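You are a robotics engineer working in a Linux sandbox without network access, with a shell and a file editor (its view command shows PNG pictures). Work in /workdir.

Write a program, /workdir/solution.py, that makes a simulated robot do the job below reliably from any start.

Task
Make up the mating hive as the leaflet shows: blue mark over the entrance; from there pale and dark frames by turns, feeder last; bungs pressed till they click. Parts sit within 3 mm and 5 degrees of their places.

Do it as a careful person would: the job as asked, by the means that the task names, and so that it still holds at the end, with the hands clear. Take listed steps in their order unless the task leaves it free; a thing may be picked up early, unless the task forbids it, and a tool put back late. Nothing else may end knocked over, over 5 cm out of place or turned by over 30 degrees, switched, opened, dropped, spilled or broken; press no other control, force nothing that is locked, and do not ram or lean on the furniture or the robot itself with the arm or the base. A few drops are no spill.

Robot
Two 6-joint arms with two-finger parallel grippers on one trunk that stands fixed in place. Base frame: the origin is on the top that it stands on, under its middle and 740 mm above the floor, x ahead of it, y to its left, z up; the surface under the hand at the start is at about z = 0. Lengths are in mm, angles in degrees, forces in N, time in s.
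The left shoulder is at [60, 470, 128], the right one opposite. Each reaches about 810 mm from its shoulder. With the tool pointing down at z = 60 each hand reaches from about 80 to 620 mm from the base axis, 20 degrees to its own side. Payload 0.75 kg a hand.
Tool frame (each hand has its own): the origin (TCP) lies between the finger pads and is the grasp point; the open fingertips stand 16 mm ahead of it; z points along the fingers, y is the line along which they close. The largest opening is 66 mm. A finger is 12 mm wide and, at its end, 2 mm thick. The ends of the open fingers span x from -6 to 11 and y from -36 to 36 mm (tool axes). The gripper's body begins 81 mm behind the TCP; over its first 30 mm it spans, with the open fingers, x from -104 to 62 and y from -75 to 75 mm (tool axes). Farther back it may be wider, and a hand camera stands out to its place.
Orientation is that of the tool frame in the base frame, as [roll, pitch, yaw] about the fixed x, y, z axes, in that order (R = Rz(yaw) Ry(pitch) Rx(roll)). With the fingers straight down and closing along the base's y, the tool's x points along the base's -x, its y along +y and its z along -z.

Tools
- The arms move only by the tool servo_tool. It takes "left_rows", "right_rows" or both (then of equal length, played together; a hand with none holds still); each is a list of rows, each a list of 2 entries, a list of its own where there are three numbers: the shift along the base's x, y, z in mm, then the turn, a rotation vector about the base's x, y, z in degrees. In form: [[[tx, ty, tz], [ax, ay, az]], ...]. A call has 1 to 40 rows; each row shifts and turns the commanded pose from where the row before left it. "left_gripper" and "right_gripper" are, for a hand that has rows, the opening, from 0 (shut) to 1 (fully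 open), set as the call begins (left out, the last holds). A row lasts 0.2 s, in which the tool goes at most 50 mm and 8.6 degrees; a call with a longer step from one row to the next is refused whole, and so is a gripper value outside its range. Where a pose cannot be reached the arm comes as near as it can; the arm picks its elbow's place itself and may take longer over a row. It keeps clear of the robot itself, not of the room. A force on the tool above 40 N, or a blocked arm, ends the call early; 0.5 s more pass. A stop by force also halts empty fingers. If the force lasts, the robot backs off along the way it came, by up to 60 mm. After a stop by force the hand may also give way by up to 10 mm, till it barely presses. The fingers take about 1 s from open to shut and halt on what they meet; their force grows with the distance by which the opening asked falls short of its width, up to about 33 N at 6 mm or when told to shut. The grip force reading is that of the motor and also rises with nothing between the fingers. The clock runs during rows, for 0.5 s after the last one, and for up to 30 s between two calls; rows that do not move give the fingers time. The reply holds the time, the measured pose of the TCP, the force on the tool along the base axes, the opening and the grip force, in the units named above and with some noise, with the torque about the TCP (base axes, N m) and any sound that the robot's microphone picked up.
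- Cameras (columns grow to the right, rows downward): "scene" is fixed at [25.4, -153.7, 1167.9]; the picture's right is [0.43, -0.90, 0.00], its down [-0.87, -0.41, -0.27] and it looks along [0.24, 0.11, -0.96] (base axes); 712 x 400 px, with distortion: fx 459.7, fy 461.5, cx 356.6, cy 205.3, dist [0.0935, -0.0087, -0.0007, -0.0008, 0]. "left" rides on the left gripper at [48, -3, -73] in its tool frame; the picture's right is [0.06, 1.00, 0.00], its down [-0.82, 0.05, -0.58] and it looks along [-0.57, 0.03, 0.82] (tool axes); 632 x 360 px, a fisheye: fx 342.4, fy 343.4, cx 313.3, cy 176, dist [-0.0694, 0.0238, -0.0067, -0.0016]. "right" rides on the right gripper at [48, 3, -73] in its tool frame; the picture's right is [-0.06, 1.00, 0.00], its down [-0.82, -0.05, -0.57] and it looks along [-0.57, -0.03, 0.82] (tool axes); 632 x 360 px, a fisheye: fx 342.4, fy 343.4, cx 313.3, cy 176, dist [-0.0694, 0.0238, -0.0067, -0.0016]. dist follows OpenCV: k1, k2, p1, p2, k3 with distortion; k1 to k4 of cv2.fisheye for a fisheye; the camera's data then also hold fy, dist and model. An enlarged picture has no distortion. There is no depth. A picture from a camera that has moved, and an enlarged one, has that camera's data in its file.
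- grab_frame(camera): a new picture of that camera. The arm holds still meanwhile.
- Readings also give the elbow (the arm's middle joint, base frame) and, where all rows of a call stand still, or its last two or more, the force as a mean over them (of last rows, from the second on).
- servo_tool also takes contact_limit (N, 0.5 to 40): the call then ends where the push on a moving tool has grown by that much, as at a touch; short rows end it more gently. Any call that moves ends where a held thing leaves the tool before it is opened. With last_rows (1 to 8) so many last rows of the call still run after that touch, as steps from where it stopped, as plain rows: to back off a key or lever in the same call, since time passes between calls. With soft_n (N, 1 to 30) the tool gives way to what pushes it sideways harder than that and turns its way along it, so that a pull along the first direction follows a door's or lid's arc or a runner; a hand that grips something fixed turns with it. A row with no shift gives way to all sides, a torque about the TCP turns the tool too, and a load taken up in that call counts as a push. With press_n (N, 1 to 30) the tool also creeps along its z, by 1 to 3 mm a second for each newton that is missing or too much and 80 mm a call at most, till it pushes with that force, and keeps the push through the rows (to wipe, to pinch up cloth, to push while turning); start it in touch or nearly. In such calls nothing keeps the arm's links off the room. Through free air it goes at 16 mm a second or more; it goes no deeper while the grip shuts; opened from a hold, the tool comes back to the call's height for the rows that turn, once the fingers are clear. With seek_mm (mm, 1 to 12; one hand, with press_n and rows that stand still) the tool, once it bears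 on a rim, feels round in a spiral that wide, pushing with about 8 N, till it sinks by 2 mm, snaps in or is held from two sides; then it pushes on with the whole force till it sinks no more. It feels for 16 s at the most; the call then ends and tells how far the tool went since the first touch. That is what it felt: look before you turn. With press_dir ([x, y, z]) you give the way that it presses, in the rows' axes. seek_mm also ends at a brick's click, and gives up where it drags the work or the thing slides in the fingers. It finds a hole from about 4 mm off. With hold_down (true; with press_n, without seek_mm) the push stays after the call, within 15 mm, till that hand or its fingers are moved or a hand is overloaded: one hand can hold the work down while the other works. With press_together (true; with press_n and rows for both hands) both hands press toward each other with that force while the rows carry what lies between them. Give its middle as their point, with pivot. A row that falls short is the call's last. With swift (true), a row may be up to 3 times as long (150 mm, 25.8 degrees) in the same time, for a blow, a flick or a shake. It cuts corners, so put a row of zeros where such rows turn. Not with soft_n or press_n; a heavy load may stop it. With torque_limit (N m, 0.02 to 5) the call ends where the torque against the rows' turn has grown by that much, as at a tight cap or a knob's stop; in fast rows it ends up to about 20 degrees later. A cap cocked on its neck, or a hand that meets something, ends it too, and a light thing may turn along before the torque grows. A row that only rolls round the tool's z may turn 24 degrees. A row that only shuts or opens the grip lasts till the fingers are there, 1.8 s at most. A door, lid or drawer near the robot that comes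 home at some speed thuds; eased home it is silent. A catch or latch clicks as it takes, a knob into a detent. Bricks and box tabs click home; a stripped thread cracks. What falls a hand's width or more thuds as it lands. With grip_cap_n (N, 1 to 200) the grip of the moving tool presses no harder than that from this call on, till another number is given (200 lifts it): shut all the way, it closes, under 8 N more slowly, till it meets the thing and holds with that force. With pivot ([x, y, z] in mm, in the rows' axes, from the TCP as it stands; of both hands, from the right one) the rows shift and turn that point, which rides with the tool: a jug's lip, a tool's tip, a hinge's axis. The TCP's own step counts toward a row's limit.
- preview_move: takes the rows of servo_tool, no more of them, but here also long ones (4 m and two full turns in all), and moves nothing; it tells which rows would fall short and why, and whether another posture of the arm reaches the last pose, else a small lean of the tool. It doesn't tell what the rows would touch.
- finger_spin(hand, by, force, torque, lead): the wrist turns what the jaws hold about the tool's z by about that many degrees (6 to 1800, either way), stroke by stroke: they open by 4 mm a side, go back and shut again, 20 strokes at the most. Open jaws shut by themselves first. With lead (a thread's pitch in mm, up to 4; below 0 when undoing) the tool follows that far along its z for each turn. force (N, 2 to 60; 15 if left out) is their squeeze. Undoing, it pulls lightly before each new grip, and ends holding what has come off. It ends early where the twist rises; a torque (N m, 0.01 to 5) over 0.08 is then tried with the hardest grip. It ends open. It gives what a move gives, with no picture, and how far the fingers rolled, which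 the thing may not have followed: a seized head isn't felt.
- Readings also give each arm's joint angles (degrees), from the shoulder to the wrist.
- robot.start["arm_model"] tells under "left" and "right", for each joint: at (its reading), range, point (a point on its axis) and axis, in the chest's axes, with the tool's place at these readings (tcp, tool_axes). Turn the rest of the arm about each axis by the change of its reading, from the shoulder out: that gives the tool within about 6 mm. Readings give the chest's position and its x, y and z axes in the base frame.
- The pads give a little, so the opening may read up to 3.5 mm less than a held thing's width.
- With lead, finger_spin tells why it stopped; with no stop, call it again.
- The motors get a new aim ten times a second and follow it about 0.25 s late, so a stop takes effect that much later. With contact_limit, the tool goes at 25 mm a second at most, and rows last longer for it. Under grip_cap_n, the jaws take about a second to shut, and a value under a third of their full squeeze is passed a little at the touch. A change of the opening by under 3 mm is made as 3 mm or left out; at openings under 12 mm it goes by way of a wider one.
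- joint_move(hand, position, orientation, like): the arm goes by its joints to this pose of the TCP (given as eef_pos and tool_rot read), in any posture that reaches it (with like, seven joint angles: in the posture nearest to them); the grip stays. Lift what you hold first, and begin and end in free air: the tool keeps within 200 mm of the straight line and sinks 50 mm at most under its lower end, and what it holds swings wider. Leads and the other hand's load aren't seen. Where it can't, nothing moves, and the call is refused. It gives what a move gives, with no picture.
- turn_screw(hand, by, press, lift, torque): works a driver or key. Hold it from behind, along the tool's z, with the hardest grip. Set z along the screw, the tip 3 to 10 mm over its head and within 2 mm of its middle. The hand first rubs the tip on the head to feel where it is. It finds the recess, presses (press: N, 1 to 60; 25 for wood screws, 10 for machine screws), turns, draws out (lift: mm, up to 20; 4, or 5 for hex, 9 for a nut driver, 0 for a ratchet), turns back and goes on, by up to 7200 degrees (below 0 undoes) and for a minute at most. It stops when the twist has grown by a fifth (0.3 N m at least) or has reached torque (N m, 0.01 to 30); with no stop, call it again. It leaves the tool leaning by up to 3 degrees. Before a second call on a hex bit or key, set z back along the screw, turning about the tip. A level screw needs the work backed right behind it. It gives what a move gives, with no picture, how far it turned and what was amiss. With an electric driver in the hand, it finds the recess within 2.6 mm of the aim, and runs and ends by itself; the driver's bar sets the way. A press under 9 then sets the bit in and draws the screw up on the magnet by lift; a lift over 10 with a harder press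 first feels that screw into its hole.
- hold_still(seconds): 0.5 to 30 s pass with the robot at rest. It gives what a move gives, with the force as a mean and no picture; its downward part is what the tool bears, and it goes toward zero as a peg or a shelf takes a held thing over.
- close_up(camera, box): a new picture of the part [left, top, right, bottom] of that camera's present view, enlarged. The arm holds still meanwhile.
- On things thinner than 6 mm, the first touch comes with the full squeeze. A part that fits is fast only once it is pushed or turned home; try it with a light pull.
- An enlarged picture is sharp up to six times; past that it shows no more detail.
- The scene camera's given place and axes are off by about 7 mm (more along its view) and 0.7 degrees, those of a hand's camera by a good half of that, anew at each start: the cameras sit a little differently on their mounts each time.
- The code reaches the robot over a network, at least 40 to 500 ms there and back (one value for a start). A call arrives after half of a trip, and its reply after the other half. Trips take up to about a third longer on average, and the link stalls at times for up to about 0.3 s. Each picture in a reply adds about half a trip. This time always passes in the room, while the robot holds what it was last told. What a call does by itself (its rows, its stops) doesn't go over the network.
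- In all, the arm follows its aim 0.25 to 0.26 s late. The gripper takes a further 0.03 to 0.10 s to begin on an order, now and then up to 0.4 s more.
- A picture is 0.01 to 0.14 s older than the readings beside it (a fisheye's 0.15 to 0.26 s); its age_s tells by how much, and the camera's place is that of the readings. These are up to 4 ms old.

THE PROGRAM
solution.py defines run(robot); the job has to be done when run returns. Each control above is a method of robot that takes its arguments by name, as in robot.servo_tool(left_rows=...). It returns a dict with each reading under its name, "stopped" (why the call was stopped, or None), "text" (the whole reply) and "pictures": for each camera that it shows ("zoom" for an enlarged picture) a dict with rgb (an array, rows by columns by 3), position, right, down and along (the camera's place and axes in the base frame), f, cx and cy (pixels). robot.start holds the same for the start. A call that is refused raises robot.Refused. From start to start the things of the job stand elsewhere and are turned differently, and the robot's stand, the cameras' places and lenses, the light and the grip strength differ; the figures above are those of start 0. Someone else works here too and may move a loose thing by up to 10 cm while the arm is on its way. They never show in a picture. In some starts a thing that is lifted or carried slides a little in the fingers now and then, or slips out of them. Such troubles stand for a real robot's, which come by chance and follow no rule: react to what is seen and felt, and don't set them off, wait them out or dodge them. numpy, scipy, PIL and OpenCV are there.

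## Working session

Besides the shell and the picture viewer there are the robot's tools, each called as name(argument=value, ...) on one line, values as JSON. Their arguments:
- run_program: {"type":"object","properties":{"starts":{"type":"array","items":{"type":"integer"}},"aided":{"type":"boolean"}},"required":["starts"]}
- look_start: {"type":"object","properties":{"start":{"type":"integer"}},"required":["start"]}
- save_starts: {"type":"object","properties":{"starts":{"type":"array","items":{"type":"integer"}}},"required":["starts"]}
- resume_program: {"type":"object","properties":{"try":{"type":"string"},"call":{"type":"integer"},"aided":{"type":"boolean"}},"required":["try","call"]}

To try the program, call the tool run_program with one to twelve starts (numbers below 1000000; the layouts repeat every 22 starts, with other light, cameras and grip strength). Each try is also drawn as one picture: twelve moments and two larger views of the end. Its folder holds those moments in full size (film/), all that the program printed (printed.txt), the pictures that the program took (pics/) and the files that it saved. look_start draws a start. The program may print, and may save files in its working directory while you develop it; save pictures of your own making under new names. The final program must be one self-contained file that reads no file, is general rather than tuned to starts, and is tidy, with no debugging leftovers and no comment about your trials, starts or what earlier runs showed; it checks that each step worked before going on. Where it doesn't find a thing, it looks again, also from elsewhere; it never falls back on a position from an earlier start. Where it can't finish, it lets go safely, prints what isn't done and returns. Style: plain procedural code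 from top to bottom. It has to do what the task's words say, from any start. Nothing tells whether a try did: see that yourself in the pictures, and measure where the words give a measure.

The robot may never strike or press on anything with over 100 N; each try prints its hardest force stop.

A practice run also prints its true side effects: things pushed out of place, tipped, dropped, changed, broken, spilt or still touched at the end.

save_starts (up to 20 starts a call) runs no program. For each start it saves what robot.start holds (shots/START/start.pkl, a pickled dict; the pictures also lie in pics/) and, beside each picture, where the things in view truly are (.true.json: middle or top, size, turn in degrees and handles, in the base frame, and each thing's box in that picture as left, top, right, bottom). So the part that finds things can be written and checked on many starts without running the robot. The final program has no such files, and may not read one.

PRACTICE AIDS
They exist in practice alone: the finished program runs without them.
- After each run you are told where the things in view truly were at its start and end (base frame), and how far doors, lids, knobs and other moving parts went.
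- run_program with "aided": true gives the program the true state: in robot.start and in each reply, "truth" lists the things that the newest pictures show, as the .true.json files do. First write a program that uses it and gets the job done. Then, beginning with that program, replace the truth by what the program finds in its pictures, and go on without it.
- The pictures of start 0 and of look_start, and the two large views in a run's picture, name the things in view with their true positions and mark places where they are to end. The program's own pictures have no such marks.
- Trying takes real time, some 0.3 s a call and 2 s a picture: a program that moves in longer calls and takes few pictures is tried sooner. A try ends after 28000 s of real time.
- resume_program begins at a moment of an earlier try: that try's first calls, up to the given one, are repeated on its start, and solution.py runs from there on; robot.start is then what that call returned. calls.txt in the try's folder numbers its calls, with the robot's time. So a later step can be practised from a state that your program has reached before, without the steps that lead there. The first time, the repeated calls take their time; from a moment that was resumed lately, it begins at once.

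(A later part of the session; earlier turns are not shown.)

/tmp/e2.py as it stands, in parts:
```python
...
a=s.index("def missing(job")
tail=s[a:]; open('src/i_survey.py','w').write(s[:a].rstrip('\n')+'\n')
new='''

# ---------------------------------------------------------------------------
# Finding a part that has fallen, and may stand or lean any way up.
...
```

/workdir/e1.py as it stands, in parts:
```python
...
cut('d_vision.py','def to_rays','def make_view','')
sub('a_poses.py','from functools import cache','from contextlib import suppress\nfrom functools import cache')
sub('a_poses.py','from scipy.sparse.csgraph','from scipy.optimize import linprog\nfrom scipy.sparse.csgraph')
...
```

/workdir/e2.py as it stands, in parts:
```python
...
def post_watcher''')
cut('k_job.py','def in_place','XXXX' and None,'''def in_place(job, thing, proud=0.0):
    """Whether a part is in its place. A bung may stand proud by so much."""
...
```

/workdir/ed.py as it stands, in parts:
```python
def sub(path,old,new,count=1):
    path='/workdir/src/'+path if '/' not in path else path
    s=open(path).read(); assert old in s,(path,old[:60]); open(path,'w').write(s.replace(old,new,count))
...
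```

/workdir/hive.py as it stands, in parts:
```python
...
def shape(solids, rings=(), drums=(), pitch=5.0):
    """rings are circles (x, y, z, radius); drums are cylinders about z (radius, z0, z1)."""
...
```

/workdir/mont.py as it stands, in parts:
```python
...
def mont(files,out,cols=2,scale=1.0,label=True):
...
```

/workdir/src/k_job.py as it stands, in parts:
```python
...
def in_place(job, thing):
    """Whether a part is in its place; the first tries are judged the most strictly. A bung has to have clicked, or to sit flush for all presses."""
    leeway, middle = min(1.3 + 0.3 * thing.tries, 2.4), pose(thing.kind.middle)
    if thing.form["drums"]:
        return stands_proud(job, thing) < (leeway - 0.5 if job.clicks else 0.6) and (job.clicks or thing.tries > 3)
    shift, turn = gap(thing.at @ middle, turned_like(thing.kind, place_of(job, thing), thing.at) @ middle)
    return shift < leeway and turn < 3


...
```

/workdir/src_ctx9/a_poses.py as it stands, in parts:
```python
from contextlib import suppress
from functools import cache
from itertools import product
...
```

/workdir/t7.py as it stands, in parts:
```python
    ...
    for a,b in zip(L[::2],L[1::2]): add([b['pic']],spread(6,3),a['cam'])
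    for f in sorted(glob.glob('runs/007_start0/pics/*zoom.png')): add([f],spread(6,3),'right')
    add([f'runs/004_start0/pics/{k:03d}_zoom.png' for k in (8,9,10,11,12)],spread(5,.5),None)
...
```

resume_program(try="038_start46", call=263)

```text
start 46: the program ran to its end; ended at 1261 s after 314 calls; force stops 0; side effects: none; picture: runs/040_start46/film.png
truly, at the start (base frame, mm): entrance block middle [229.0, 189.0, 16.0], turned -91.0 degrees; hive body middle [405.0, 125.0, 59.0], turned -90.0 degrees; pale wax frame middle [417.0, -225.0, 56.0], turned -90.0 degrees; dark comb frame middle [249.0, -225.0, 56.0], turned -90.0 degrees; pale wax frame middle [291.0, -225.0, 56.0], turned -90.0 degrees; dark comb frame middle [333.0, -225.0, 56.0], turned -90.0 degrees; pale wax frame middle [501.0, -225.0, 56.0], turned -90.0 degrees; dark comb frame middle [459.0, -225.0, 56.0], turned -90.0 degrees; frame feeder middle [375.0, -225.0, 56.0], turned -90.0 degrees; hive inner cover middle [417.0, 329.0, 23.0], turned -11.0 degrees; hive roof middle [498.0, -433.0, 29.0], turned 142.0 degrees; feed bung middle [237.0, 429.0, 11.0], turned -102.0 degrees; queen cell bung middle [172.0, 320.0, 11.0], turned 73.0 degrees; hive floor middle [374.0, -50.0, 28.0], turned -90.0 degrees; hive work board middle [375.0, -50.0, 40.0], turned -90.0 degrees; hive leaflet middle [669.0, -59.0, 133.0], turned -87.0 degrees
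truly, at the end (base frame, mm): entrance block middle [294.0, -51.0, 28.0], turned 90.0 degrees; hive body middle [391.0, -51.0, 86.0], turned -90.0 degrees; pale wax frame middle [417.0, -225.0, 56.0], turned -90.0 degrees; dark comb frame middle [338.0, -51.0, 91.0], turned 90.0 degrees; pale wax frame middle [291.0, -225.0, 56.0], turned -90.0 degrees; dark comb frame middle [333.0, -225.0, 56.0], turned -90.0 degrees; pale wax frame middle [501.0, -225.0, 56.0], turned -90.0 degrees; dark comb frame middle [459.0, -225.0, 56.0], turned -90.0 degrees; frame feeder middle [468.0, -51.0, 91.0], turned -90.0 degrees; hive inner cover middle [417.0, 329.0, 23.0], turned -11.0 degrees; hive roof middle [499.0, -433.0, 29.0], turned 142.0 degrees; feed bung middle [237.0, 429.0, 11.0], turned -102.0 degrees; queen cell bung middle [172.0, 320.0, 11.0], turned 73.0 degrees
(0.0, '/workdir/runs/038_start46/ck_seek263.pkl') dark frame 1
dark frame 1 x2 535
```

resume_program(try="038_start61", call=769)

```text
start 61: the program ran to its end; ended at 1983 s after 120 calls; force stops 0; side effects: none; picture: runs/041_start61/film.png
truly, at the start (base frame, mm): entrance block middle [246.0, 158.0, 16.0], turned 134.0 degrees; hive body middle [405.0, 125.0, 59.0], turned -90.0 degrees; pale wax frame middle [417.0, -225.0, 56.0], turned -90.0 degrees; dark comb frame middle [249.0, -225.0, 56.0], turned -90.0 degrees; pale wax frame middle [291.0, -225.0, 56.0], turned -90.0 degrees; dark comb frame middle [333.0, -225.0, 56.0], turned -90.0 degrees; pale wax frame middle [501.0, -225.0, 56.0], turned -90.0 degrees; dark comb frame middle [459.0, -225.0, 56.0], turned -90.0 degrees; frame feeder middle [375.0, -225.0, 56.0], turned -90.0 degrees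; hive inner cover middle [478.0, 332.0, 23.0], turned 154.0 degrees; hive roof middle [409.0, -427.0, 32.0], turned -76.0 degrees; feed bung middle [174.0, 316.0, 11.0], turned 114.0 degrees; queen cell bung middle [154.0, 256.0, 11.0], turned -84.0 degrees; hive floor middle [374.0, -50.0, 28.0], turned -90.0 degrees; hive work board middle [375.0, -50.0, 40.0], turned -90.0 degrees; hive leaflet middle [661.0, -55.0, 133.0], turned -93.0 degrees
truly, at the end (base frame, mm): entrance block middle [294.0, -50.0, 28.0], turned 90.0 degrees; hive body middle [390.0, -50.0, 86.0], turned -90.0 degrees; frame feeder middle [468.0, -50.0, 91.0], turned 90.0 degrees; hive inner cover middle [391.0, -50.0, 147.0], turned -90.0 degrees; hive roof middle [409.0, -427.0, 32.0], turned -76.0 degrees; feed bung middle [453.0, -49.0, 147.0], turned -20.0 degrees; queen cell bung middle [351.0, -50.0, 147.0], turned 77.0 degrees
(0.0, '/workdir/runs/038_start61/ck_seek769.pkl') red bung
red bung x3 297
```

```bash
cd /workdir; cat build.py; cat src/d_vision.py
```

```text
import glob,sys
def build(out='hive.py',extra=()):
    s=''.join(open(f).read() for f in sorted(glob.glob('/workdir/src/*.py')))
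    for f in extra: s+='\n\n'+open(f).read()
    open('/workdir/'+out,'w').write(s)
if __name__=='__main__':
    build('hive.py')
    if len(sys.argv)>1: build('solution.py',[a for a in sys.argv[1:] if a!='-'])


# ---------------------------------------------------------------------------
# Pictures, and the fitting of shapes to their edges.
# ---------------------------------------------------------------------------

# Colours in a picture that is balanced on the board: R - G and G - B as shares of R + G + B,
# the leeway of each, and the R + G + B below which a pixel is too dim.
BOARD_COLOUR = np.array([215, 195, 165])
COLOURS = {"white": (0.005, 0.005, 0.03, 0.04, 600), "pale": (0.025, 0.06, 0.045, 0.07, 620), "brown": (0.11, 0.07, 0.06, 0.045, 250),
           "pink": (0.18, 0.012, 0.11, 0.035, 300), "red": (0.42, 0.025, 0.29, 0.06, 130), "yellow": (0.065, 0.3, 0.085, 0.17, 260),
           "green": (-0.05, 0.08, 0.045, 0.05, 250), "blue": (-0.14, -0.25, 0.16, 0.17, 60)}


def to_pixels(view, points):
    """Pixels of points given in the camera's axes."""
    x, y, z = points[..., 0], points[..., 1], points[..., 2]
    if view["model"] == "fisheye":
        reach = np.maximum(np.hypot(x, y), 1e-9)
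        angle = np.minimum(np.arctan2(reach, z), 1.3)
        scale = angle * np.polyval(np.r_[view["dist"][::-1], 1], angle ** 2) / reach
        x, y = x * scale, y * scale
    else:
        x, y = x / np.maximum(z, 1), y / np.maximum(z, 1)
        if view["model"] == "radial":
            k1, k2, p1, p2, _ = view["dist"]
            r2 = np.minimum(x * x + y * y, 2)
            grow = 1 + k1 * r2 + k2 * r2 * r2
            x, y = x * grow + 2 * p1 * x * y + p2 * (r2 + 2 * x * x), y * grow + p1 * (r2 + 2 * y * y) + 2 * p2 * x * y
    return np.stack([view["f"] * x + view["cx"], view["fy"] * y + view["cy"]], -1)


def make_view(picture):
    """A picture with its lens, the place that the robot gives for its camera, and its colour gradients.

    Its screens are shapes that hide others and have their poses in the camera's axes."""
    view = {"model": picture.get("model", "plain"), "dist": np.array(picture.get("dist", np.zeros(5))), "f": picture["f"],
            "fy": picture.get("fy", picture["f"]), "cx": picture["cx"], "cy": picture["cy"]}
    axes = Rotation.from_matrix(np.c_[picture["right"], picture["down"], picture["along"]]).as_matrix()
    view["given"] = pose(picture["position"], axes)
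    view["rgb"] = cv2.GaussianBlur(picture["rgb"].astype(np.float32), (0, 0), 0.7)
    view["gx"] = cv2.Scharr(view["rgb"], cv2.CV_32F, 1, 0, scale=1 / 32)
    view["gy"] = cv2.Scharr(view["rgb"], cv2.CV_32F, 0, 1, scale=1 / 32)
    view["size"], view["screens"] = np.array(picture["rgb"].shape[1::-1]), []
    view["balance"] = np.float32([1.2, 1.2, 1.2])
    return view


def sample(image, pixels):
    flat = pixels.reshape(-1, 2).astype(np.float32)
    padded = np.zeros((-(-len(flat) // 1000) * 1000 or 1000, 2), np.float32)
    padded[:len(flat)] = flat
    values = cv2.remap(image, padded.reshape(-1, 1000, 2), None, cv2.INTER_LINEAR, borderMode=cv2.BORDER_CONSTANT)
    return values.reshape((-1,) + image.shape[2:])[:len(flat)].reshape(pixels.shape[:-1] + image.shape[2:])


def in_frame(view, pixels, margin=3):
    return ((pixels >= margin) & (pixels <= view["size"] - 1 - margin)).all(-1)


def tint(view, colour, shade=1):
    """How like one of the COLOURS each pixel is, from 0 to 1. Shade makes a colour so many times dimmer and deeper."""
    redness, yellowness, red_leeway, yellow_leeway, bright = COLOURS[colour]
    red, green, blue = np.moveaxis(view["rgb"] * view["balance"], -1, 0)
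    total = (red + green + blue + 1) * shade
    off = (((red - green) / total - redness) / red_leeway) ** 2 + (((green - blue) / total - yellowness) / yellow_leeway) ** 2
    return (np.minimum(total / bright, 1) ** 3 / (1 + off ** 2)).astype(np.float32)


def hidden(eye, points, things):
    """Which points are screened from the eye by any of the things, each a shape and its pose."""
    out = np.zeros(len(points), bool)
    for form, at in things if len(points) else ():
        back = inverse(at)
        start, end = carry(back, points), carry(back, eye)
        run = end - start
        start = start + 0.5 * unit(run)
        with np.errstate(divide="ignore", invalid="ignore"):
            a, b = (form["low"] - start) / run, (form["high"] - start) / run
            near = np.flatnonzero(~out & (np.maximum(np.minimum(a, b).max(1), 0) < np.minimum(np.maximum(a, b).min(1), 1)))
            normals, offsets = form["planes"][..., :3].reshape(-1, 3), form["planes"][..., 3].ravel()
            height = (start[near] @ normals.T + offsets + 0.05).reshape(len(near), len(form["planes"]), 6)
            rate = (run[near] @ normals.T + 1e-9).reshape(height.shape)
            cross = -height / rate
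        enter = np.maximum(np.where(rate < 0, cross, -np.inf).max(2), 0)
        leave = np.minimum(np.where(rate > 0, cross, np.inf).min(2), 1)
        out[near] = (enter < leave).any(1)
    return out


def in_sight(view, camera, points, screens):
    """The pixels of points, and which of them the picture shows."""
    local = carry(inverse(camera), points)
    pixels = to_pixels(view, local)
    shown = (local[:, 2] > 20) & in_frame(view, pixels)
    shown[shown] = ~hidden(camera[:3, 3], points[shown], screens + [(form, camera @ at) for form, at in view["screens"]])
    return pixels, shown


def outline(view, camera, form, at, screens):
    """The points and directions, in the shape's own axes, of its edges that this picture can show."""
    points, ways = form["points"], form["ways"]
    eye = carry(inverse(at), camera[:3, 3])
    for radius, z0, z1 in form["drums"]:
        side = np.arccos(min(radius / max(np.hypot(eye[0], eye[1]), 1e-6), 1))
        for angle in np.arctan2(eye[1], eye[0]) + np.array([side, -side]) if side > 0.5 else ():
            heights = np.linspace(z0, z1, 7)[1:-1]
            points = np.r_[points, np.c_[np.full(5, radius * np.cos(angle)), np.full(5, radius * np.sin(angle)), heights]]
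            ways = np.r_[ways, np.tile([0, 0, 1.0], (5, 1))]
    kept = (np.abs((unit(points - eye) * ways).sum(1)) < 0.95) & in_sight(view, camera, carry(at, points), [(form, at)] + screens)[1]
    return points[kept], ways[kept]


def traces(view, seen_from, points, ways):
    """Where edge points fall in the picture, and the edges' normals there."""
    local = carry(seen_from, points)
    pixels = to_pixels(view, local)
    tangents = unit(to_pixels(view, local + 0.5 * ways @ seen_from[:3, :3].T) - pixels)
    return pixels, tangents[:, ::-1] * [1, -1]


def shares_of(points, ways, pixels, normals):
    """How much each edge point counts: half, where two edges fall together in the picture."""
    a, b = KDTree(pixels).query_pairs(7, output_type="ndarray").T
    together = (np.abs(((pixels[a] - pixels[b]) * normals[a]).sum(1)) < 2) & (np.abs((normals[a] * normals[b]).sum(1)) > 0.98)
    twins = together & (np.linalg.norm(np.cross(points[a] - points[b], ways[a]), axis=1) > 2)
    return np.where(np.isin(np.arange(len(points)), np.r_[a[twins], b[twins]]), 0.5, 1)


def find_edges(view, pixels, normals, reach):
    """For each point, the three best edges of like direction across it: their offsets in pixels and their merits."""
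    steps = np.arange(-reach - 1, reach + 2)
    tangents = normals[:, ::-1] * [1, -1]
    grid = pixels[:, None] + steps[:, None] * normals[:, None]
    gx, gy = (sum(sample(view[key], grid + side * tangents[:, None]) for side in (-1.5, 0, 1.5)) / 3 for key in ("gx", "gy"))
    across = np.linalg.norm(gx * normals[:, None, :1] + gy * normals[:, None, 1:], axis=2)
    along = np.linalg.norm(gx * tangents[:, None, :1] + gy * tangents[:, None, 1:], axis=2)
    before, middle, after = across[:, :-2], across[:, 1:-1], across[:, 2:]
    strength = np.maximum(middle - 2.0 * along[:, 1:-1] - 1.0, 0)
    merit = np.where((middle > before) & (middle >= after) & in_frame(view, grid[:, 1:-1], 2), strength / (strength + 4), 0)
    offsets = steps[1:-1] + 0.5 * (before - after) / np.minimum(before - 2 * middle + after, -1e-6)
    best = np.argsort(-merit * np.exp(-0.5 * (steps[1:-1] / reach) ** 2), axis=1)[:, :3]
    return np.clip(np.take_along_axis(offsets, best, 1), -reach - 1, reach + 1), np.take_along_axis(merit, best, 1)


def doubt_of(at, shift, turn, pivot=None):
    """A doubt is six twists by which a pose may be off: here, mm along and degrees about the axes of a pivot."""
    pivot = pose(at[:3, 3]) if pivot is None else pivot
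    axes = pivot[:3, :3]
    return np.block([[axes, np.cross(axes.T, at[:3, 3] - pivot[:3, 3]).T], [np.zeros((3, 3)), axes]]) * spread(shift, turn)


def item(at, doubt=None, form=None, seen=True):
    """A camera or a thing in a fit: its pose, its doubt (None: fixed), its shape, and whether its edges count."""
    return {"at": at, "guess": at, "doubt": doubt, "form": form, "seen": seen and form is not None}


def screens_for(items, name):
    return [(other["form"], other["at"]) for key, other in items.items() if key != name and other["form"] is not None]


def slopes(view, camera, at, points, normals):
    """For each edge point: its place, and how many pixels it moves across its edge for a millimetre along each base axis."""
    places = carry(at, points)
    local = carry(inverse(camera), places)
    moved = to_pixels(view, local[:, None] + 0.1 * camera[:3, :3]) - to_pixels(view, local)[:, None]
    return places, 10 * (moved * normals[:, None]).sum(2)


def fit(shots, items, reaches=(10, 6, 4, 3)):
    """Moves the items so that their edges meet those in the shots, each a view and the name of its camera.

    Each item then holds its new pose, its covariance, and the share of its edges that was found ("score")."""
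    free = [name for name, thing in items.items() if thing["doubt"] is not None]
    slot = {name: slice(6 * i, 6 * i + 6) for i, name in enumerate(free)}
    firmness = np.linalg.inv(block_diag(*[items[name]["doubt"] @ items[name]["doubt"].T for name in free]))
    for round_number, reach in enumerate(reaches):
        if round_number % 2 == 0:
            edges = [(view, camera, name, outline(view, items[camera]["at"], thing["form"], thing["at"], screens_for(items, name)))
                     for view, camera in shots for name, thing in items.items() if thing["seen"]]
        rows, offsets, merits, owners = [np.zeros((0, len(firmness)))], [np.zeros((0, 3))], [np.zeros((0, 3))], []
        shares = np.zeros(0)
        for view, camera, name, (points, ways) in edges:
            if len(points):
                pixels, normals = traces(view, inverse(items[camera]["at"]) @ items[name]["at"], points, ways)
                places, slope = slopes(view, items[camera]["at"], items[name]["at"], points, normals)
                row = np.zeros((len(points), len(firmness)))
                for key, sign in ((name, 1), (camera, -1)):
                    if key in slot:
                        row[:, slot[key]] = sign * np.c_[slope, np.cross(places - items[key]["at"][:3, 3], slope)]
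                offset, merit = find_edges(view, pixels, normals, reach)
                rows, offsets, merits = rows + [row], offsets + [offset], merits + [merit]
                owners += [(name, camera)] * len(points)
                shares = np.r_[shares, shares_of(points, ways, pixels, normals)]
        rows, offsets, merits = np.concatenate(rows), np.concatenate(offsets), np.concatenate(merits)
        pull = np.concatenate([twist_to(items[name]["guess"], items[name]["at"]) for name in free])
        step = np.zeros(len(firmness))
        for width in np.geomspace(reach / 2, max(reach / 4, 0.8), 5):
            likeness = merits * np.exp(-0.5 * ((offsets - (rows @ step)[:, None]) / width) ** 2)
            weights = shares[:, None] * likeness / (likeness.sum(1, keepdims=True) + 0.25) / (width ** 2 + 1.5)
            normal = (rows.T * weights.sum(1)) @ rows + firmness
            step = np.linalg.solve(normal, rows.T @ (weights * offsets).sum(1) + firmness @ pull)
        for name in free:
            items[name]["at"] = nudged(items[name]["at"], step[slot[name]])
    found = shares * (merits * np.exp(-0.5 * (offsets - (rows @ step)[:, None]) ** 2)).max(1)
    covariance = np.linalg.inv(normal)
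    for name, thing in items.items():
        own = np.array([name in owner for owner in owners], bool)
        thing["count"], thing["score"] = int(own.sum()), found[own].sum() / max(shares[own].sum(), 1)
        thing["covariance"] = covariance[slot[name], slot[name]] if name in slot else np.zeros((6, 6))
    return found.sum() - 0.2 * shares.sum() - 0.5 * (pull - step) @ firmness @ (pull - step)


def edge_layers(view):
    """For each of eight directions, which pixels lie on an edge that faces about that way."""
    gx, gy = view["gx"], view["gy"]
    xx, yy, xy = (gx * gx).sum(2), (gy * gy).sum(2), (gx * gy).sum(2)
    angle = 0.5 * np.arctan2(cv2.blur(2 * xy, (3, 3)), cv2.blur(xx - yy, (3, 3)))
    size = np.sqrt(xx + yy) * 8
    ridge = cv2.Canny((size * np.cos(angle)).astype(np.int16), (size * np.sin(angle)).astype(np.int16), 30, 50, L2gradient=True) > 0
    return [ridge & (np.abs((angle / np.pi * 8 - k + 4) % 8 - 4) < 0.9) for k in range(8)]


def edge_distances(layers):
    """For each layer, each pixel's distance to its nearest edge, in eighths of a pixel."""
    return [cv2.convertScaleAbs(np.minimum(cv2.distanceTransform(np.uint8(~layer), cv2.DIST_L2, 3), 31), alpha=8) for layer in layers]


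def nearness(view, width):
    """For each layer, a reward for being within about that many pixels of an edge; the smaller, the more edges there are all around."""
    if "distances" not in view:
        view["distances"], view["nearness"] = edge_distances(edge_layers(view)), {}
    if width not in view["nearness"]:
        bell = np.exp(-0.5 * (np.arange(256, dtype=np.float32) / 8 / width) ** 2)
        view["nearness"][width] = layers = np.empty((8, *view["distances"][0].shape), np.float16)
        for layer, distance in zip(layers, view["distances"]):
            layer[:] = bell[distance] - 0.7 * cv2.blur(bell[distance], (12 * width + 9,) * 2)
    return view["nearness"][width]


def rewards(view, seen_from, points, ways, layers):
    """The reward of each edge point for each of many poses in the camera's axes."""
    turns = seen_from[:, :3, :3].transpose(0, 2, 1).astype(np.float32)
    local = points.astype(np.float32) @ turns + seen_from[:, None, :3, 3].astype(np.float32)
    pixels = to_pixels(view, local)
    tangents = to_pixels(view, local + ways.astype(np.float32) @ turns) - pixels
    layer = np.rint(np.arctan2(tangents[..., 1], tangents[..., 0]) / np.pi * 8 + 4).astype(int) % 8
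    column, row = np.clip(np.rint(pixels), 0, view["size"] - 1).astype(int).transpose(2, 0, 1)
    return np.float32(layers[layer, row, column]) * (in_frame(view, pixels) & (local[..., 2] > 20))


def search(shots, items, name, tries=2500, keep=4):
    """The likeliest poses of one item (a camera or a thing) within its doubt, by a coarse match of edges."""
    random = np.random.default_rng(0)
    mover = items[name]
    groups = []
    for view, camera in shots:
        for key, thing in items.items():
            if thing["seen"] and name in (key, camera):
                points, ways = outline(view, items[camera]["at"], thing["form"], thing["at"], screens_for(items, key))
                if len(points):
                    groups.append((view, camera, key, points, ways))
    total = sum(len(group[3]) for group in groups)
    if total < 8:
        return [mover["at"]]

    def judge(draws, width, budget):
        moved, value, stride = many_nudged(mover["at"], draws @ mover["doubt"].T), 0, max(1, total // budget)
        for view, camera, key, points, ways in groups:
            seen_from = np.linalg.inv(moved) @ items[key]["at"] if camera == name else inverse(items[camera]["at"]) @ moved
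            value = value + rewards(view, seen_from, points[::stride], ways[::stride], nearness(view, width)).mean(1) * len(points) / total
        return value - 0.003 * (draws ** 2).sum(1)

    draws = random.normal(size=(tries, 6))
    draws[0] = 0
    draws = draws[np.argsort(-judge(draws, 6, 120))[:20]]
    for width, scale in ((6, 0.25), (3, 0.15), (3, 0.1), (3, 0.06), (2, 0.04)):
        trials = draws[:, None] + random.normal(size=(len(draws), 40, 6)) * scale * random.random((1, 40, 1)) * 1.5
        trials[:, 0] = draws
        values = judge(trials.reshape(-1, 6), width, 200).reshape(len(draws), 40)
        draws = trials[np.arange(len(draws)), values.argmax(1)]
    chosen = []
    for draw in draws[np.argsort(-values.max(1))]:
        if len(chosen) < keep and all(np.linalg.norm(draw - other) > 0.3 for other in chosen):
            chosen.append(draw)
    return list(many_nudged(mover["at"], np.array(chosen) @ mover["doubt"].T))


def best_fit(shots, items, name, starts, reaches=(8, 5, 3)):
    """Fits from each of several poses of one item, and keeps the best outcome."""
    outcomes = []
    for start in starts:
        trial = {key: dict(thing) for key, thing in items.items()}
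        trial[name]["at"] = start
        outcomes.append((fit(shots, trial, reaches), trial))
    value, trial = max(outcomes, key=lambda outcome: outcome[0])
    for key in items:
        items[key].update(trial[key])
    return value
```

```bash
cd /workdir && cat > /tmp/e.py <<'EOF'
from ed import *
sub('k_job.py','''    """Whether a part is in its place; the first tries are judged the most strictly. A bung has to have clicked, or to sit flush for all presses."""''','''    """Whether a part is in its place. The leeway starts well within the task's and grows with each setting down.

    A bung has to have clicked, or else to sit flush after several presses."""''')
sub('a_poses.py','from contextlib import suppress\n','''"""Makes up the mating hive: entrance block, body, feeder, frames, inner cover, bungs and roof.

Each part is found by fitting its shape to the edges in the pictures. One hand carries it while
the other watches, and it is looked at again in its place before the next step begins."""

from contextlib import suppress
''')
sub('d_vision.py',''', "blue": (-0.14, -0.25, 0.16, 0.17, 60)}''','}')
EOF
PYTHONPATH=/workdir python3 /tmp/e.py && grep -n '"blue"' src/*; python3 build.py - && python3 undef.py solution.py | grep -v "unused local"; python3 -c "import solution"; grep -nE "open\(|pickle|print\(|truth" solution.py; wc -l solution.py; cp solution.py solution_clean_042.py
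```

```text
unused globals ['bung_grasps', 'frame_grasps', 'run']
2042:        print(f"Not done: {', '.join(steps)} ({mishap}).")
2043 solution.py
```

run_program(starts=[20,21,111,122])

```text
start 20: the program ran to its end; ended at 1479 s after 741 calls; force stops 0; side effects: none; picture: runs/042_start20/film.png
truly, at the start (base frame, mm): entrance block middle [202.0, 236.0, 16.0], turned -63.0 degrees; hive body middle [355.0, 225.0, 59.0], turned -90.0 degrees; pale wax frame middle [367.0, -125.0, 56.0], turned -90.0 degrees; dark comb frame middle [199.0, -125.0, 56.0], turned -90.0 degrees; pale wax frame middle [241.0, -125.0, 56.0], turned -90.0 degrees; dark comb frame middle [283.0, -125.0, 56.0], turned -90.0 degrees; pale wax frame middle [451.0, -125.0, 56.0], turned -90.0 degrees; dark comb frame middle [409.0, -125.0, 56.0], turned -90.0 degrees; frame feeder middle [325.0, -125.0, 56.0], turned -90.0 degrees; hive inner cover middle [313.0, 450.0, 22.0], turned 172.0 degrees; hive roof middle [293.0, -341.0, 32.0], turned -159.0 degrees; feed bung middle [183.0, 521.0, 11.0], turned 169.0 degrees; queen cell bung middle [183.0, 412.0, 20.0], turned 29.0 degrees; hive floor middle [324.0, 50.0, 28.0], turned -90.0 degrees; hive work board middle [325.0, 50.0, 40.0], turned -90.0 degrees; hive leaflet middle [601.0, 90.0, 133.0], turned -91.0 degrees
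truly, at the end (base frame, mm): entrance block middle [243.0, 50.0, 28.0], turned -90.0 degrees; hive body middle [340.0, 49.0, 86.0], turned -90.0 degrees; hive inner cover middle [340.0, 49.0, 147.0], turned -90.0 degrees; hive roof middle [339.0, 50.0, 167.0], turned 90.0 degrees

start 21: the program ran to its end; ended at 1049 s after 528 calls; force stops 0; side effects: none; picture: runs/042_start21/film.png
truly, at the start (base frame, mm): entrance block middle [255.0, 205.0, 16.0], turned 63.0 degrees; hive body middle [405.0, 125.0, 59.0], turned -90.0 degrees; pale wax frame middle [417.0, -225.0, 56.0], turned -90.0 degrees; dark comb frame middle [249.0, -225.0, 56.0], turned -90.0 degrees; pale wax frame middle [291.0, -225.0, 56.0], turned -90.0 degrees; dark comb frame middle [333.0, -225.0, 56.0], turned -90.0 degrees; pale wax frame middle [501.0, -225.0, 56.0], turned -90.0 degrees; dark comb frame middle [459.0, -225.0, 56.0], turned -90.0 degrees; frame feeder middle [375.0, -225.0, 56.0], turned -90.0 degrees; hive inner cover middle [453.0, 360.0, 23.0], turned -46.0 degrees; hive roof middle [447.0, -433.0, 32.0], turned 76.0 degrees; feed bung middle [103.0, 325.0, 11.0], turned 176.0 degrees; queen cell bung middle [149.0, 268.0, 11.0], turned -86.0 degrees; hive floor middle [374.0, -50.0, 28.0], turned -90.0 degrees; hive work board middle [375.0, -50.0, 40.0], turned -90.0 degrees; hive leaflet middle [662.0, -100.0, 133.0], turned -88.0 degrees
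truly, at the end (base frame, mm): hive body middle [389.0, -50.0, 86.0], turned -90.0 degrees; hive inner cover middle [390.0, -49.0, 147.0], turned -90.0 degrees; hive roof middle [389.0, -50.0, 167.0], turned -90.0 degrees; feed bung middle [452.0, -50.0, 147.0], turned 26.0 degrees; queen cell bung middle [350.0, -49.0, 147.0], turned 34.0 degrees

start 111: the program ran to its end; ended at 1680 s after 733 calls; force stops 1, the hardest at 43 N; side effects: none; picture: runs/042_start111/film.png
truly, at the start (base frame, mm): entrance block middle [222.0, 139.0, 15.0], turned -151.0 degrees; hive body middle [405.0, 125.0, 59.0], turned -90.0 degrees; pale wax frame middle [417.0, -225.0, 56.0], turned -90.0 degrees; dark comb frame middle [249.0, -225.0, 56.0], turned -90.0 degrees; pale wax frame middle [291.0, -225.0, 56.0], turned -90.0 degrees; dark comb frame middle [333.0, -225.0, 56.0], turned -90.0 degrees; pale wax frame middle [501.0, -225.0, 56.0], turned -90.0 degrees; dark comb frame middle [459.0, -225.0, 56.0], turned -90.0 degrees; frame feeder middle [375.0, -225.0, 56.0], turned -90.0 degrees; hive inner cover middle [476.0, 323.0, 23.0], turned -159.0 degrees; hive roof middle [405.0, -405.0, 32.0], turned -90.0 degrees; feed bung middle [264.0, 319.0, 20.0], turned -38.0 degrees; queen cell bung middle [170.0, 266.0, 11.0], turned -70.0 degrees; hive floor middle [374.0, -50.0, 28.0], turned -90.0 degrees; hive work board middle [375.0, -50.0, 40.0], turned -90.0 degrees; hive leaflet middle [652.0, -78.0, 133.0], turned -89.0 degrees
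truly, at the end (base frame, mm): entrance block middle [294.0, -49.0, 28.0], turned 89.0 degrees; hive body middle [391.0, -50.0, 86.0], turned -91.0 degrees; hive inner cover middle [391.0, -50.0, 147.0], turned -91.0 degrees; hive roof middle [390.0, -51.0, 167.0], turned 89.0 degrees; feed bung middle [453.0, -51.0, 147.0], turned 21.0 degrees

start 122: the program ran to its end; ended at 1205 s after 680 calls; force stops 0; side effects: none; picture: runs/042_start122/film.png
truly, at the start (base frame, mm): entrance block middle [194.0, 153.0, 6.0], turned -87.0 degrees; hive body middle [405.0, 125.0, 59.0], turned -90.0 degrees; pale wax frame middle [417.0, -225.0, 56.0], turned -90.0 degrees; dark comb frame middle [249.0, -225.0, 56.0], turned -90.0 degrees; pale wax frame middle [291.0, -225.0, 56.0], turned -90.0 degrees; dark comb frame middle [333.0, -225.0, 56.0], turned -90.0 degrees; pale wax frame middle [501.0, -225.0, 56.0], turned -90.0 degrees; dark comb frame middle [459.0, -225.0, 56.0], turned -90.0 degrees; frame feeder middle [375.0, -225.0, 56.0], turned -90.0 degrees; hive inner cover middle [357.0, 356.0, 22.0], turned -5.0 degrees; hive roof middle [396.0, -432.0, 32.0], turned -7.0 degrees; feed bung middle [75.0, 311.0, 11.0], turned -32.0 degrees; queen cell bung middle [116.0, 260.0, 11.0], turned 95.0 degrees; hive floor middle [374.0, -50.0, 28.0], turned -90.0 degrees; hive work board middle [375.0, -50.0, 40.0], turned -90.0 degrees; hive leaflet middle [682.0, -44.0, 133.0], turned -90.0 degrees
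truly, at the end (base frame, mm): entrance block middle [293.0, -51.0, 28.0], turned -90.0 degrees; hive body middle [389.0, -50.0, 86.0], turned -90.0 degrees; hive inner cover middle [388.0, -50.0, 147.0], turned -90.0 degrees; hive roof middle [388.0, -49.0, 167.0], turned 90.0 degrees; feed bung middle [450.0, -51.0, 148.0], turned -123.0 degrees; queen cell bung middle [348.0, -50.0, 147.0], turned -87.0 degrees
```

```bash
cd /workdir; for s in 20 21 111 122; do ls runs/042_start$s; ls runs/042_start$s/pics | wc -l; cat runs/042_start$s/printed.txt; done; ls runs/042_start20/pics | tail -8; ls runs/042_start20/film; grep -n -E "hold_still" runs/042_*/calls.txt
```

```text
calls.txt
film
film.png
pics
printed.txt
solution.py
392
calls.txt
film
film.png
pics
printed.txt
solution.py
258
calls.txt
film
film.png
pics
printed.txt
solution.py
316
calls.txt
film
film.png
pics
printed.txt
solution.py
258
779_left.json
779_left.png
780_zoom.json
780_zoom.png
792_left.json
792_left.png
793_zoom.json
793_zoom.png
00_0s.png
01_71s.png
02_116s.png
03_152s.png
04_228s.png
05_347s.png
06_490s.png
07_682s.png
08_943s.png
09_1103s.png
10_1296s.png
11_1479s.png
runs/042_start111/calls.txt:81:81 274.2 s hold_still
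runs/042_start111/calls.txt:88:88 292.9 s hold_still
runs/042_start111/calls.txt:547:547 1276.8 s hold_still
```

View /workdir/runs/042_start20/film.png

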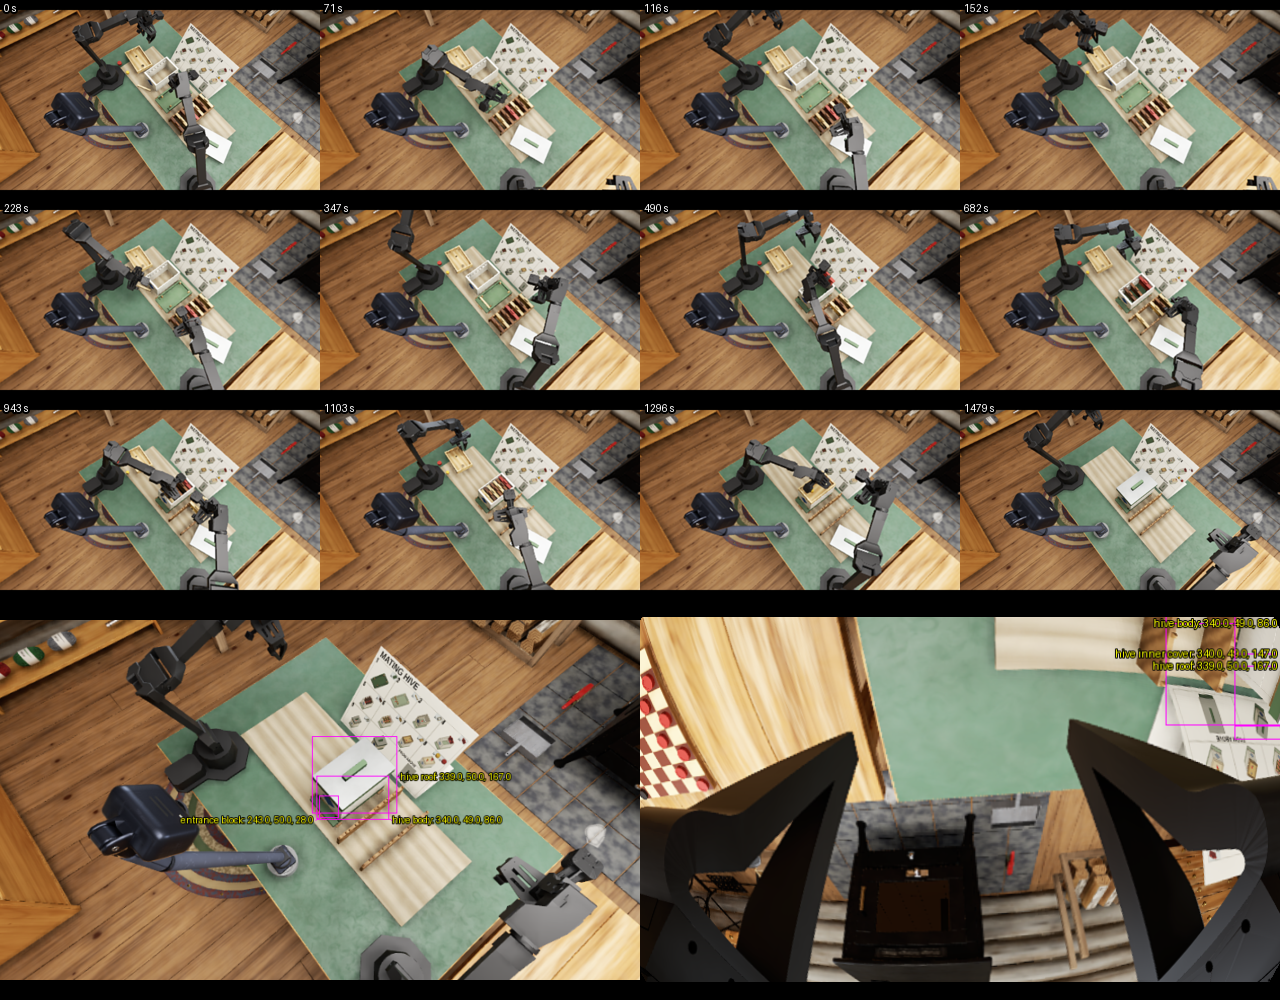

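```bash
cd /workdir && cat > sheet.py <<'EOF'
# contact sheet of a run's close-ups: python3 sheet.py RUN first last [step]
import sys,glob,os,cv2,numpy as np,mont
d=glob.glob(f'/workdir/runs/{sys.argv[1]}*')[0]; num=lambda f:int(os.path.basename(f).split('_')[0])
F=sorted(glob.glob(d+'/pics/*zoom.png'),key=num); a,b=int(sys.argv[2]),int(sys.argv[3]) or None; ims=[]
for f in F[a:b]:
    im=cv2.imread(f); h,w=im.shape[:2]; im=cv2.resize(im[:,max(0,(w-h)//2):(w+h)//2],(200,200),interpolation=cv2.INTER_AREA); cv2.putText(im,str(num(f)),(2,12),0,.4,(0,255,255),1); ims.append(im)
mont.mont(ims,sys.argv[4] if len(sys.argv)>4 else 'v/a.jpg',9)
EOF
for s in 20 21 111 122; do python3 sheet.py 042_start$s -18 0 v/s$s.jpg; done; python3 -c "
import cv2,numpy as np
cv2.imwrite('v/a.jpg',np.vstack([cv2.imread(f'v/s{s}.jpg') for s in (20,21,111,122)]))"
```

```text
(no output)
```

View /workdir/v/a.jpg

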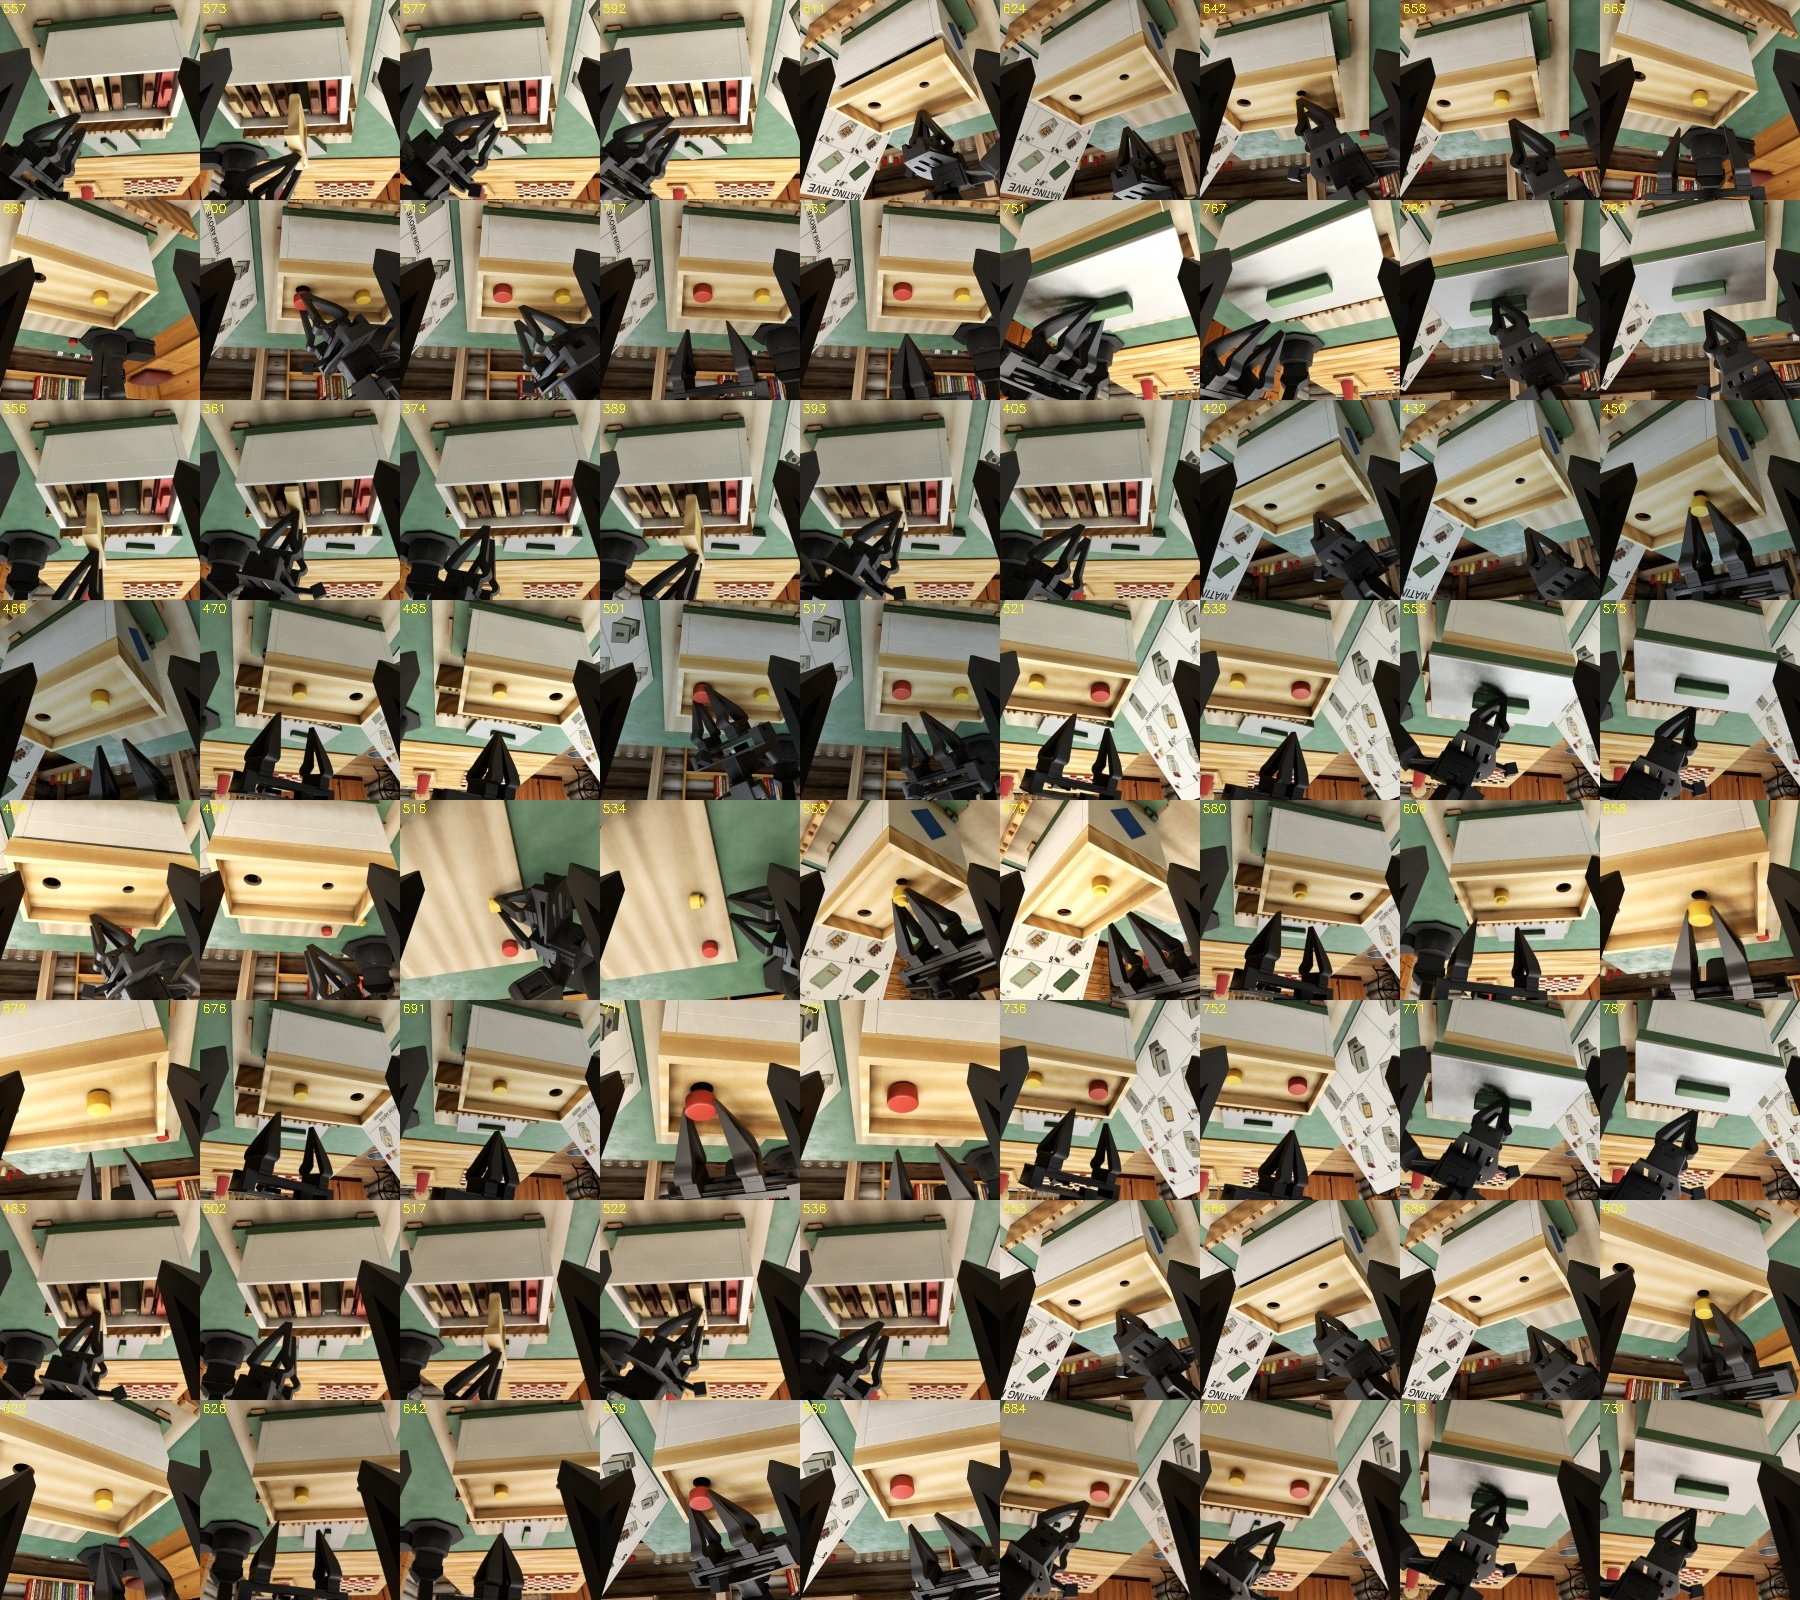

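```bash
cd /workdir && ls runs/042_start111/pics/*.png | sed 's/.*\///' | sort -n | awk -F_ '($1>95&&$1<150)||($1>494&&$1<660)' | tr '\n' ' '; python3 - <<'EOF'
import glob,os,cv2,mont
num=lambda f:int(os.path.basename(f).split('_')[0])
F=sorted(glob.glob('runs/042_start111/pics/*.png'),key=num); ims=[]
for f in [f for f in F if 496<num(f)<607][:16]:
    im=cv2.imread(f); h,w=im.shape[:2]; im=cv2.resize(im[:,max(0,(w-h)//2):(w+h)//2],(400,400),interpolation=cv2.INTER_AREA); cv2.putText(im,os.path.basename(f),(2,12),0,.5,(0,255,255),1); ims.append(im)
mont.mont(ims,'v/a.jpg',4)
EOF
```

```text
101_left.png 103_left.png 109_left.png 111_left.png 118_zoom.png 119_zoom.png 120_zoom.png 121_zoom.png 122_zoom.png 123_zoom.png 125_left.png 127_left.png 130_left.png 137_left.png 500_left.png 515_left.png 516_zoom.png 533_left.png 534_zoom.png 538_left.png 541_left.png 557_left.png 558_zoom.png 575_left.png 576_zoom.png 579_right.png 580_zoom.png 605_right.png 606_zoom.png 608_right.png 611_left.png 630_left.png 640_left.png 644_left.png 657_left.png 658_zoom.png 
```

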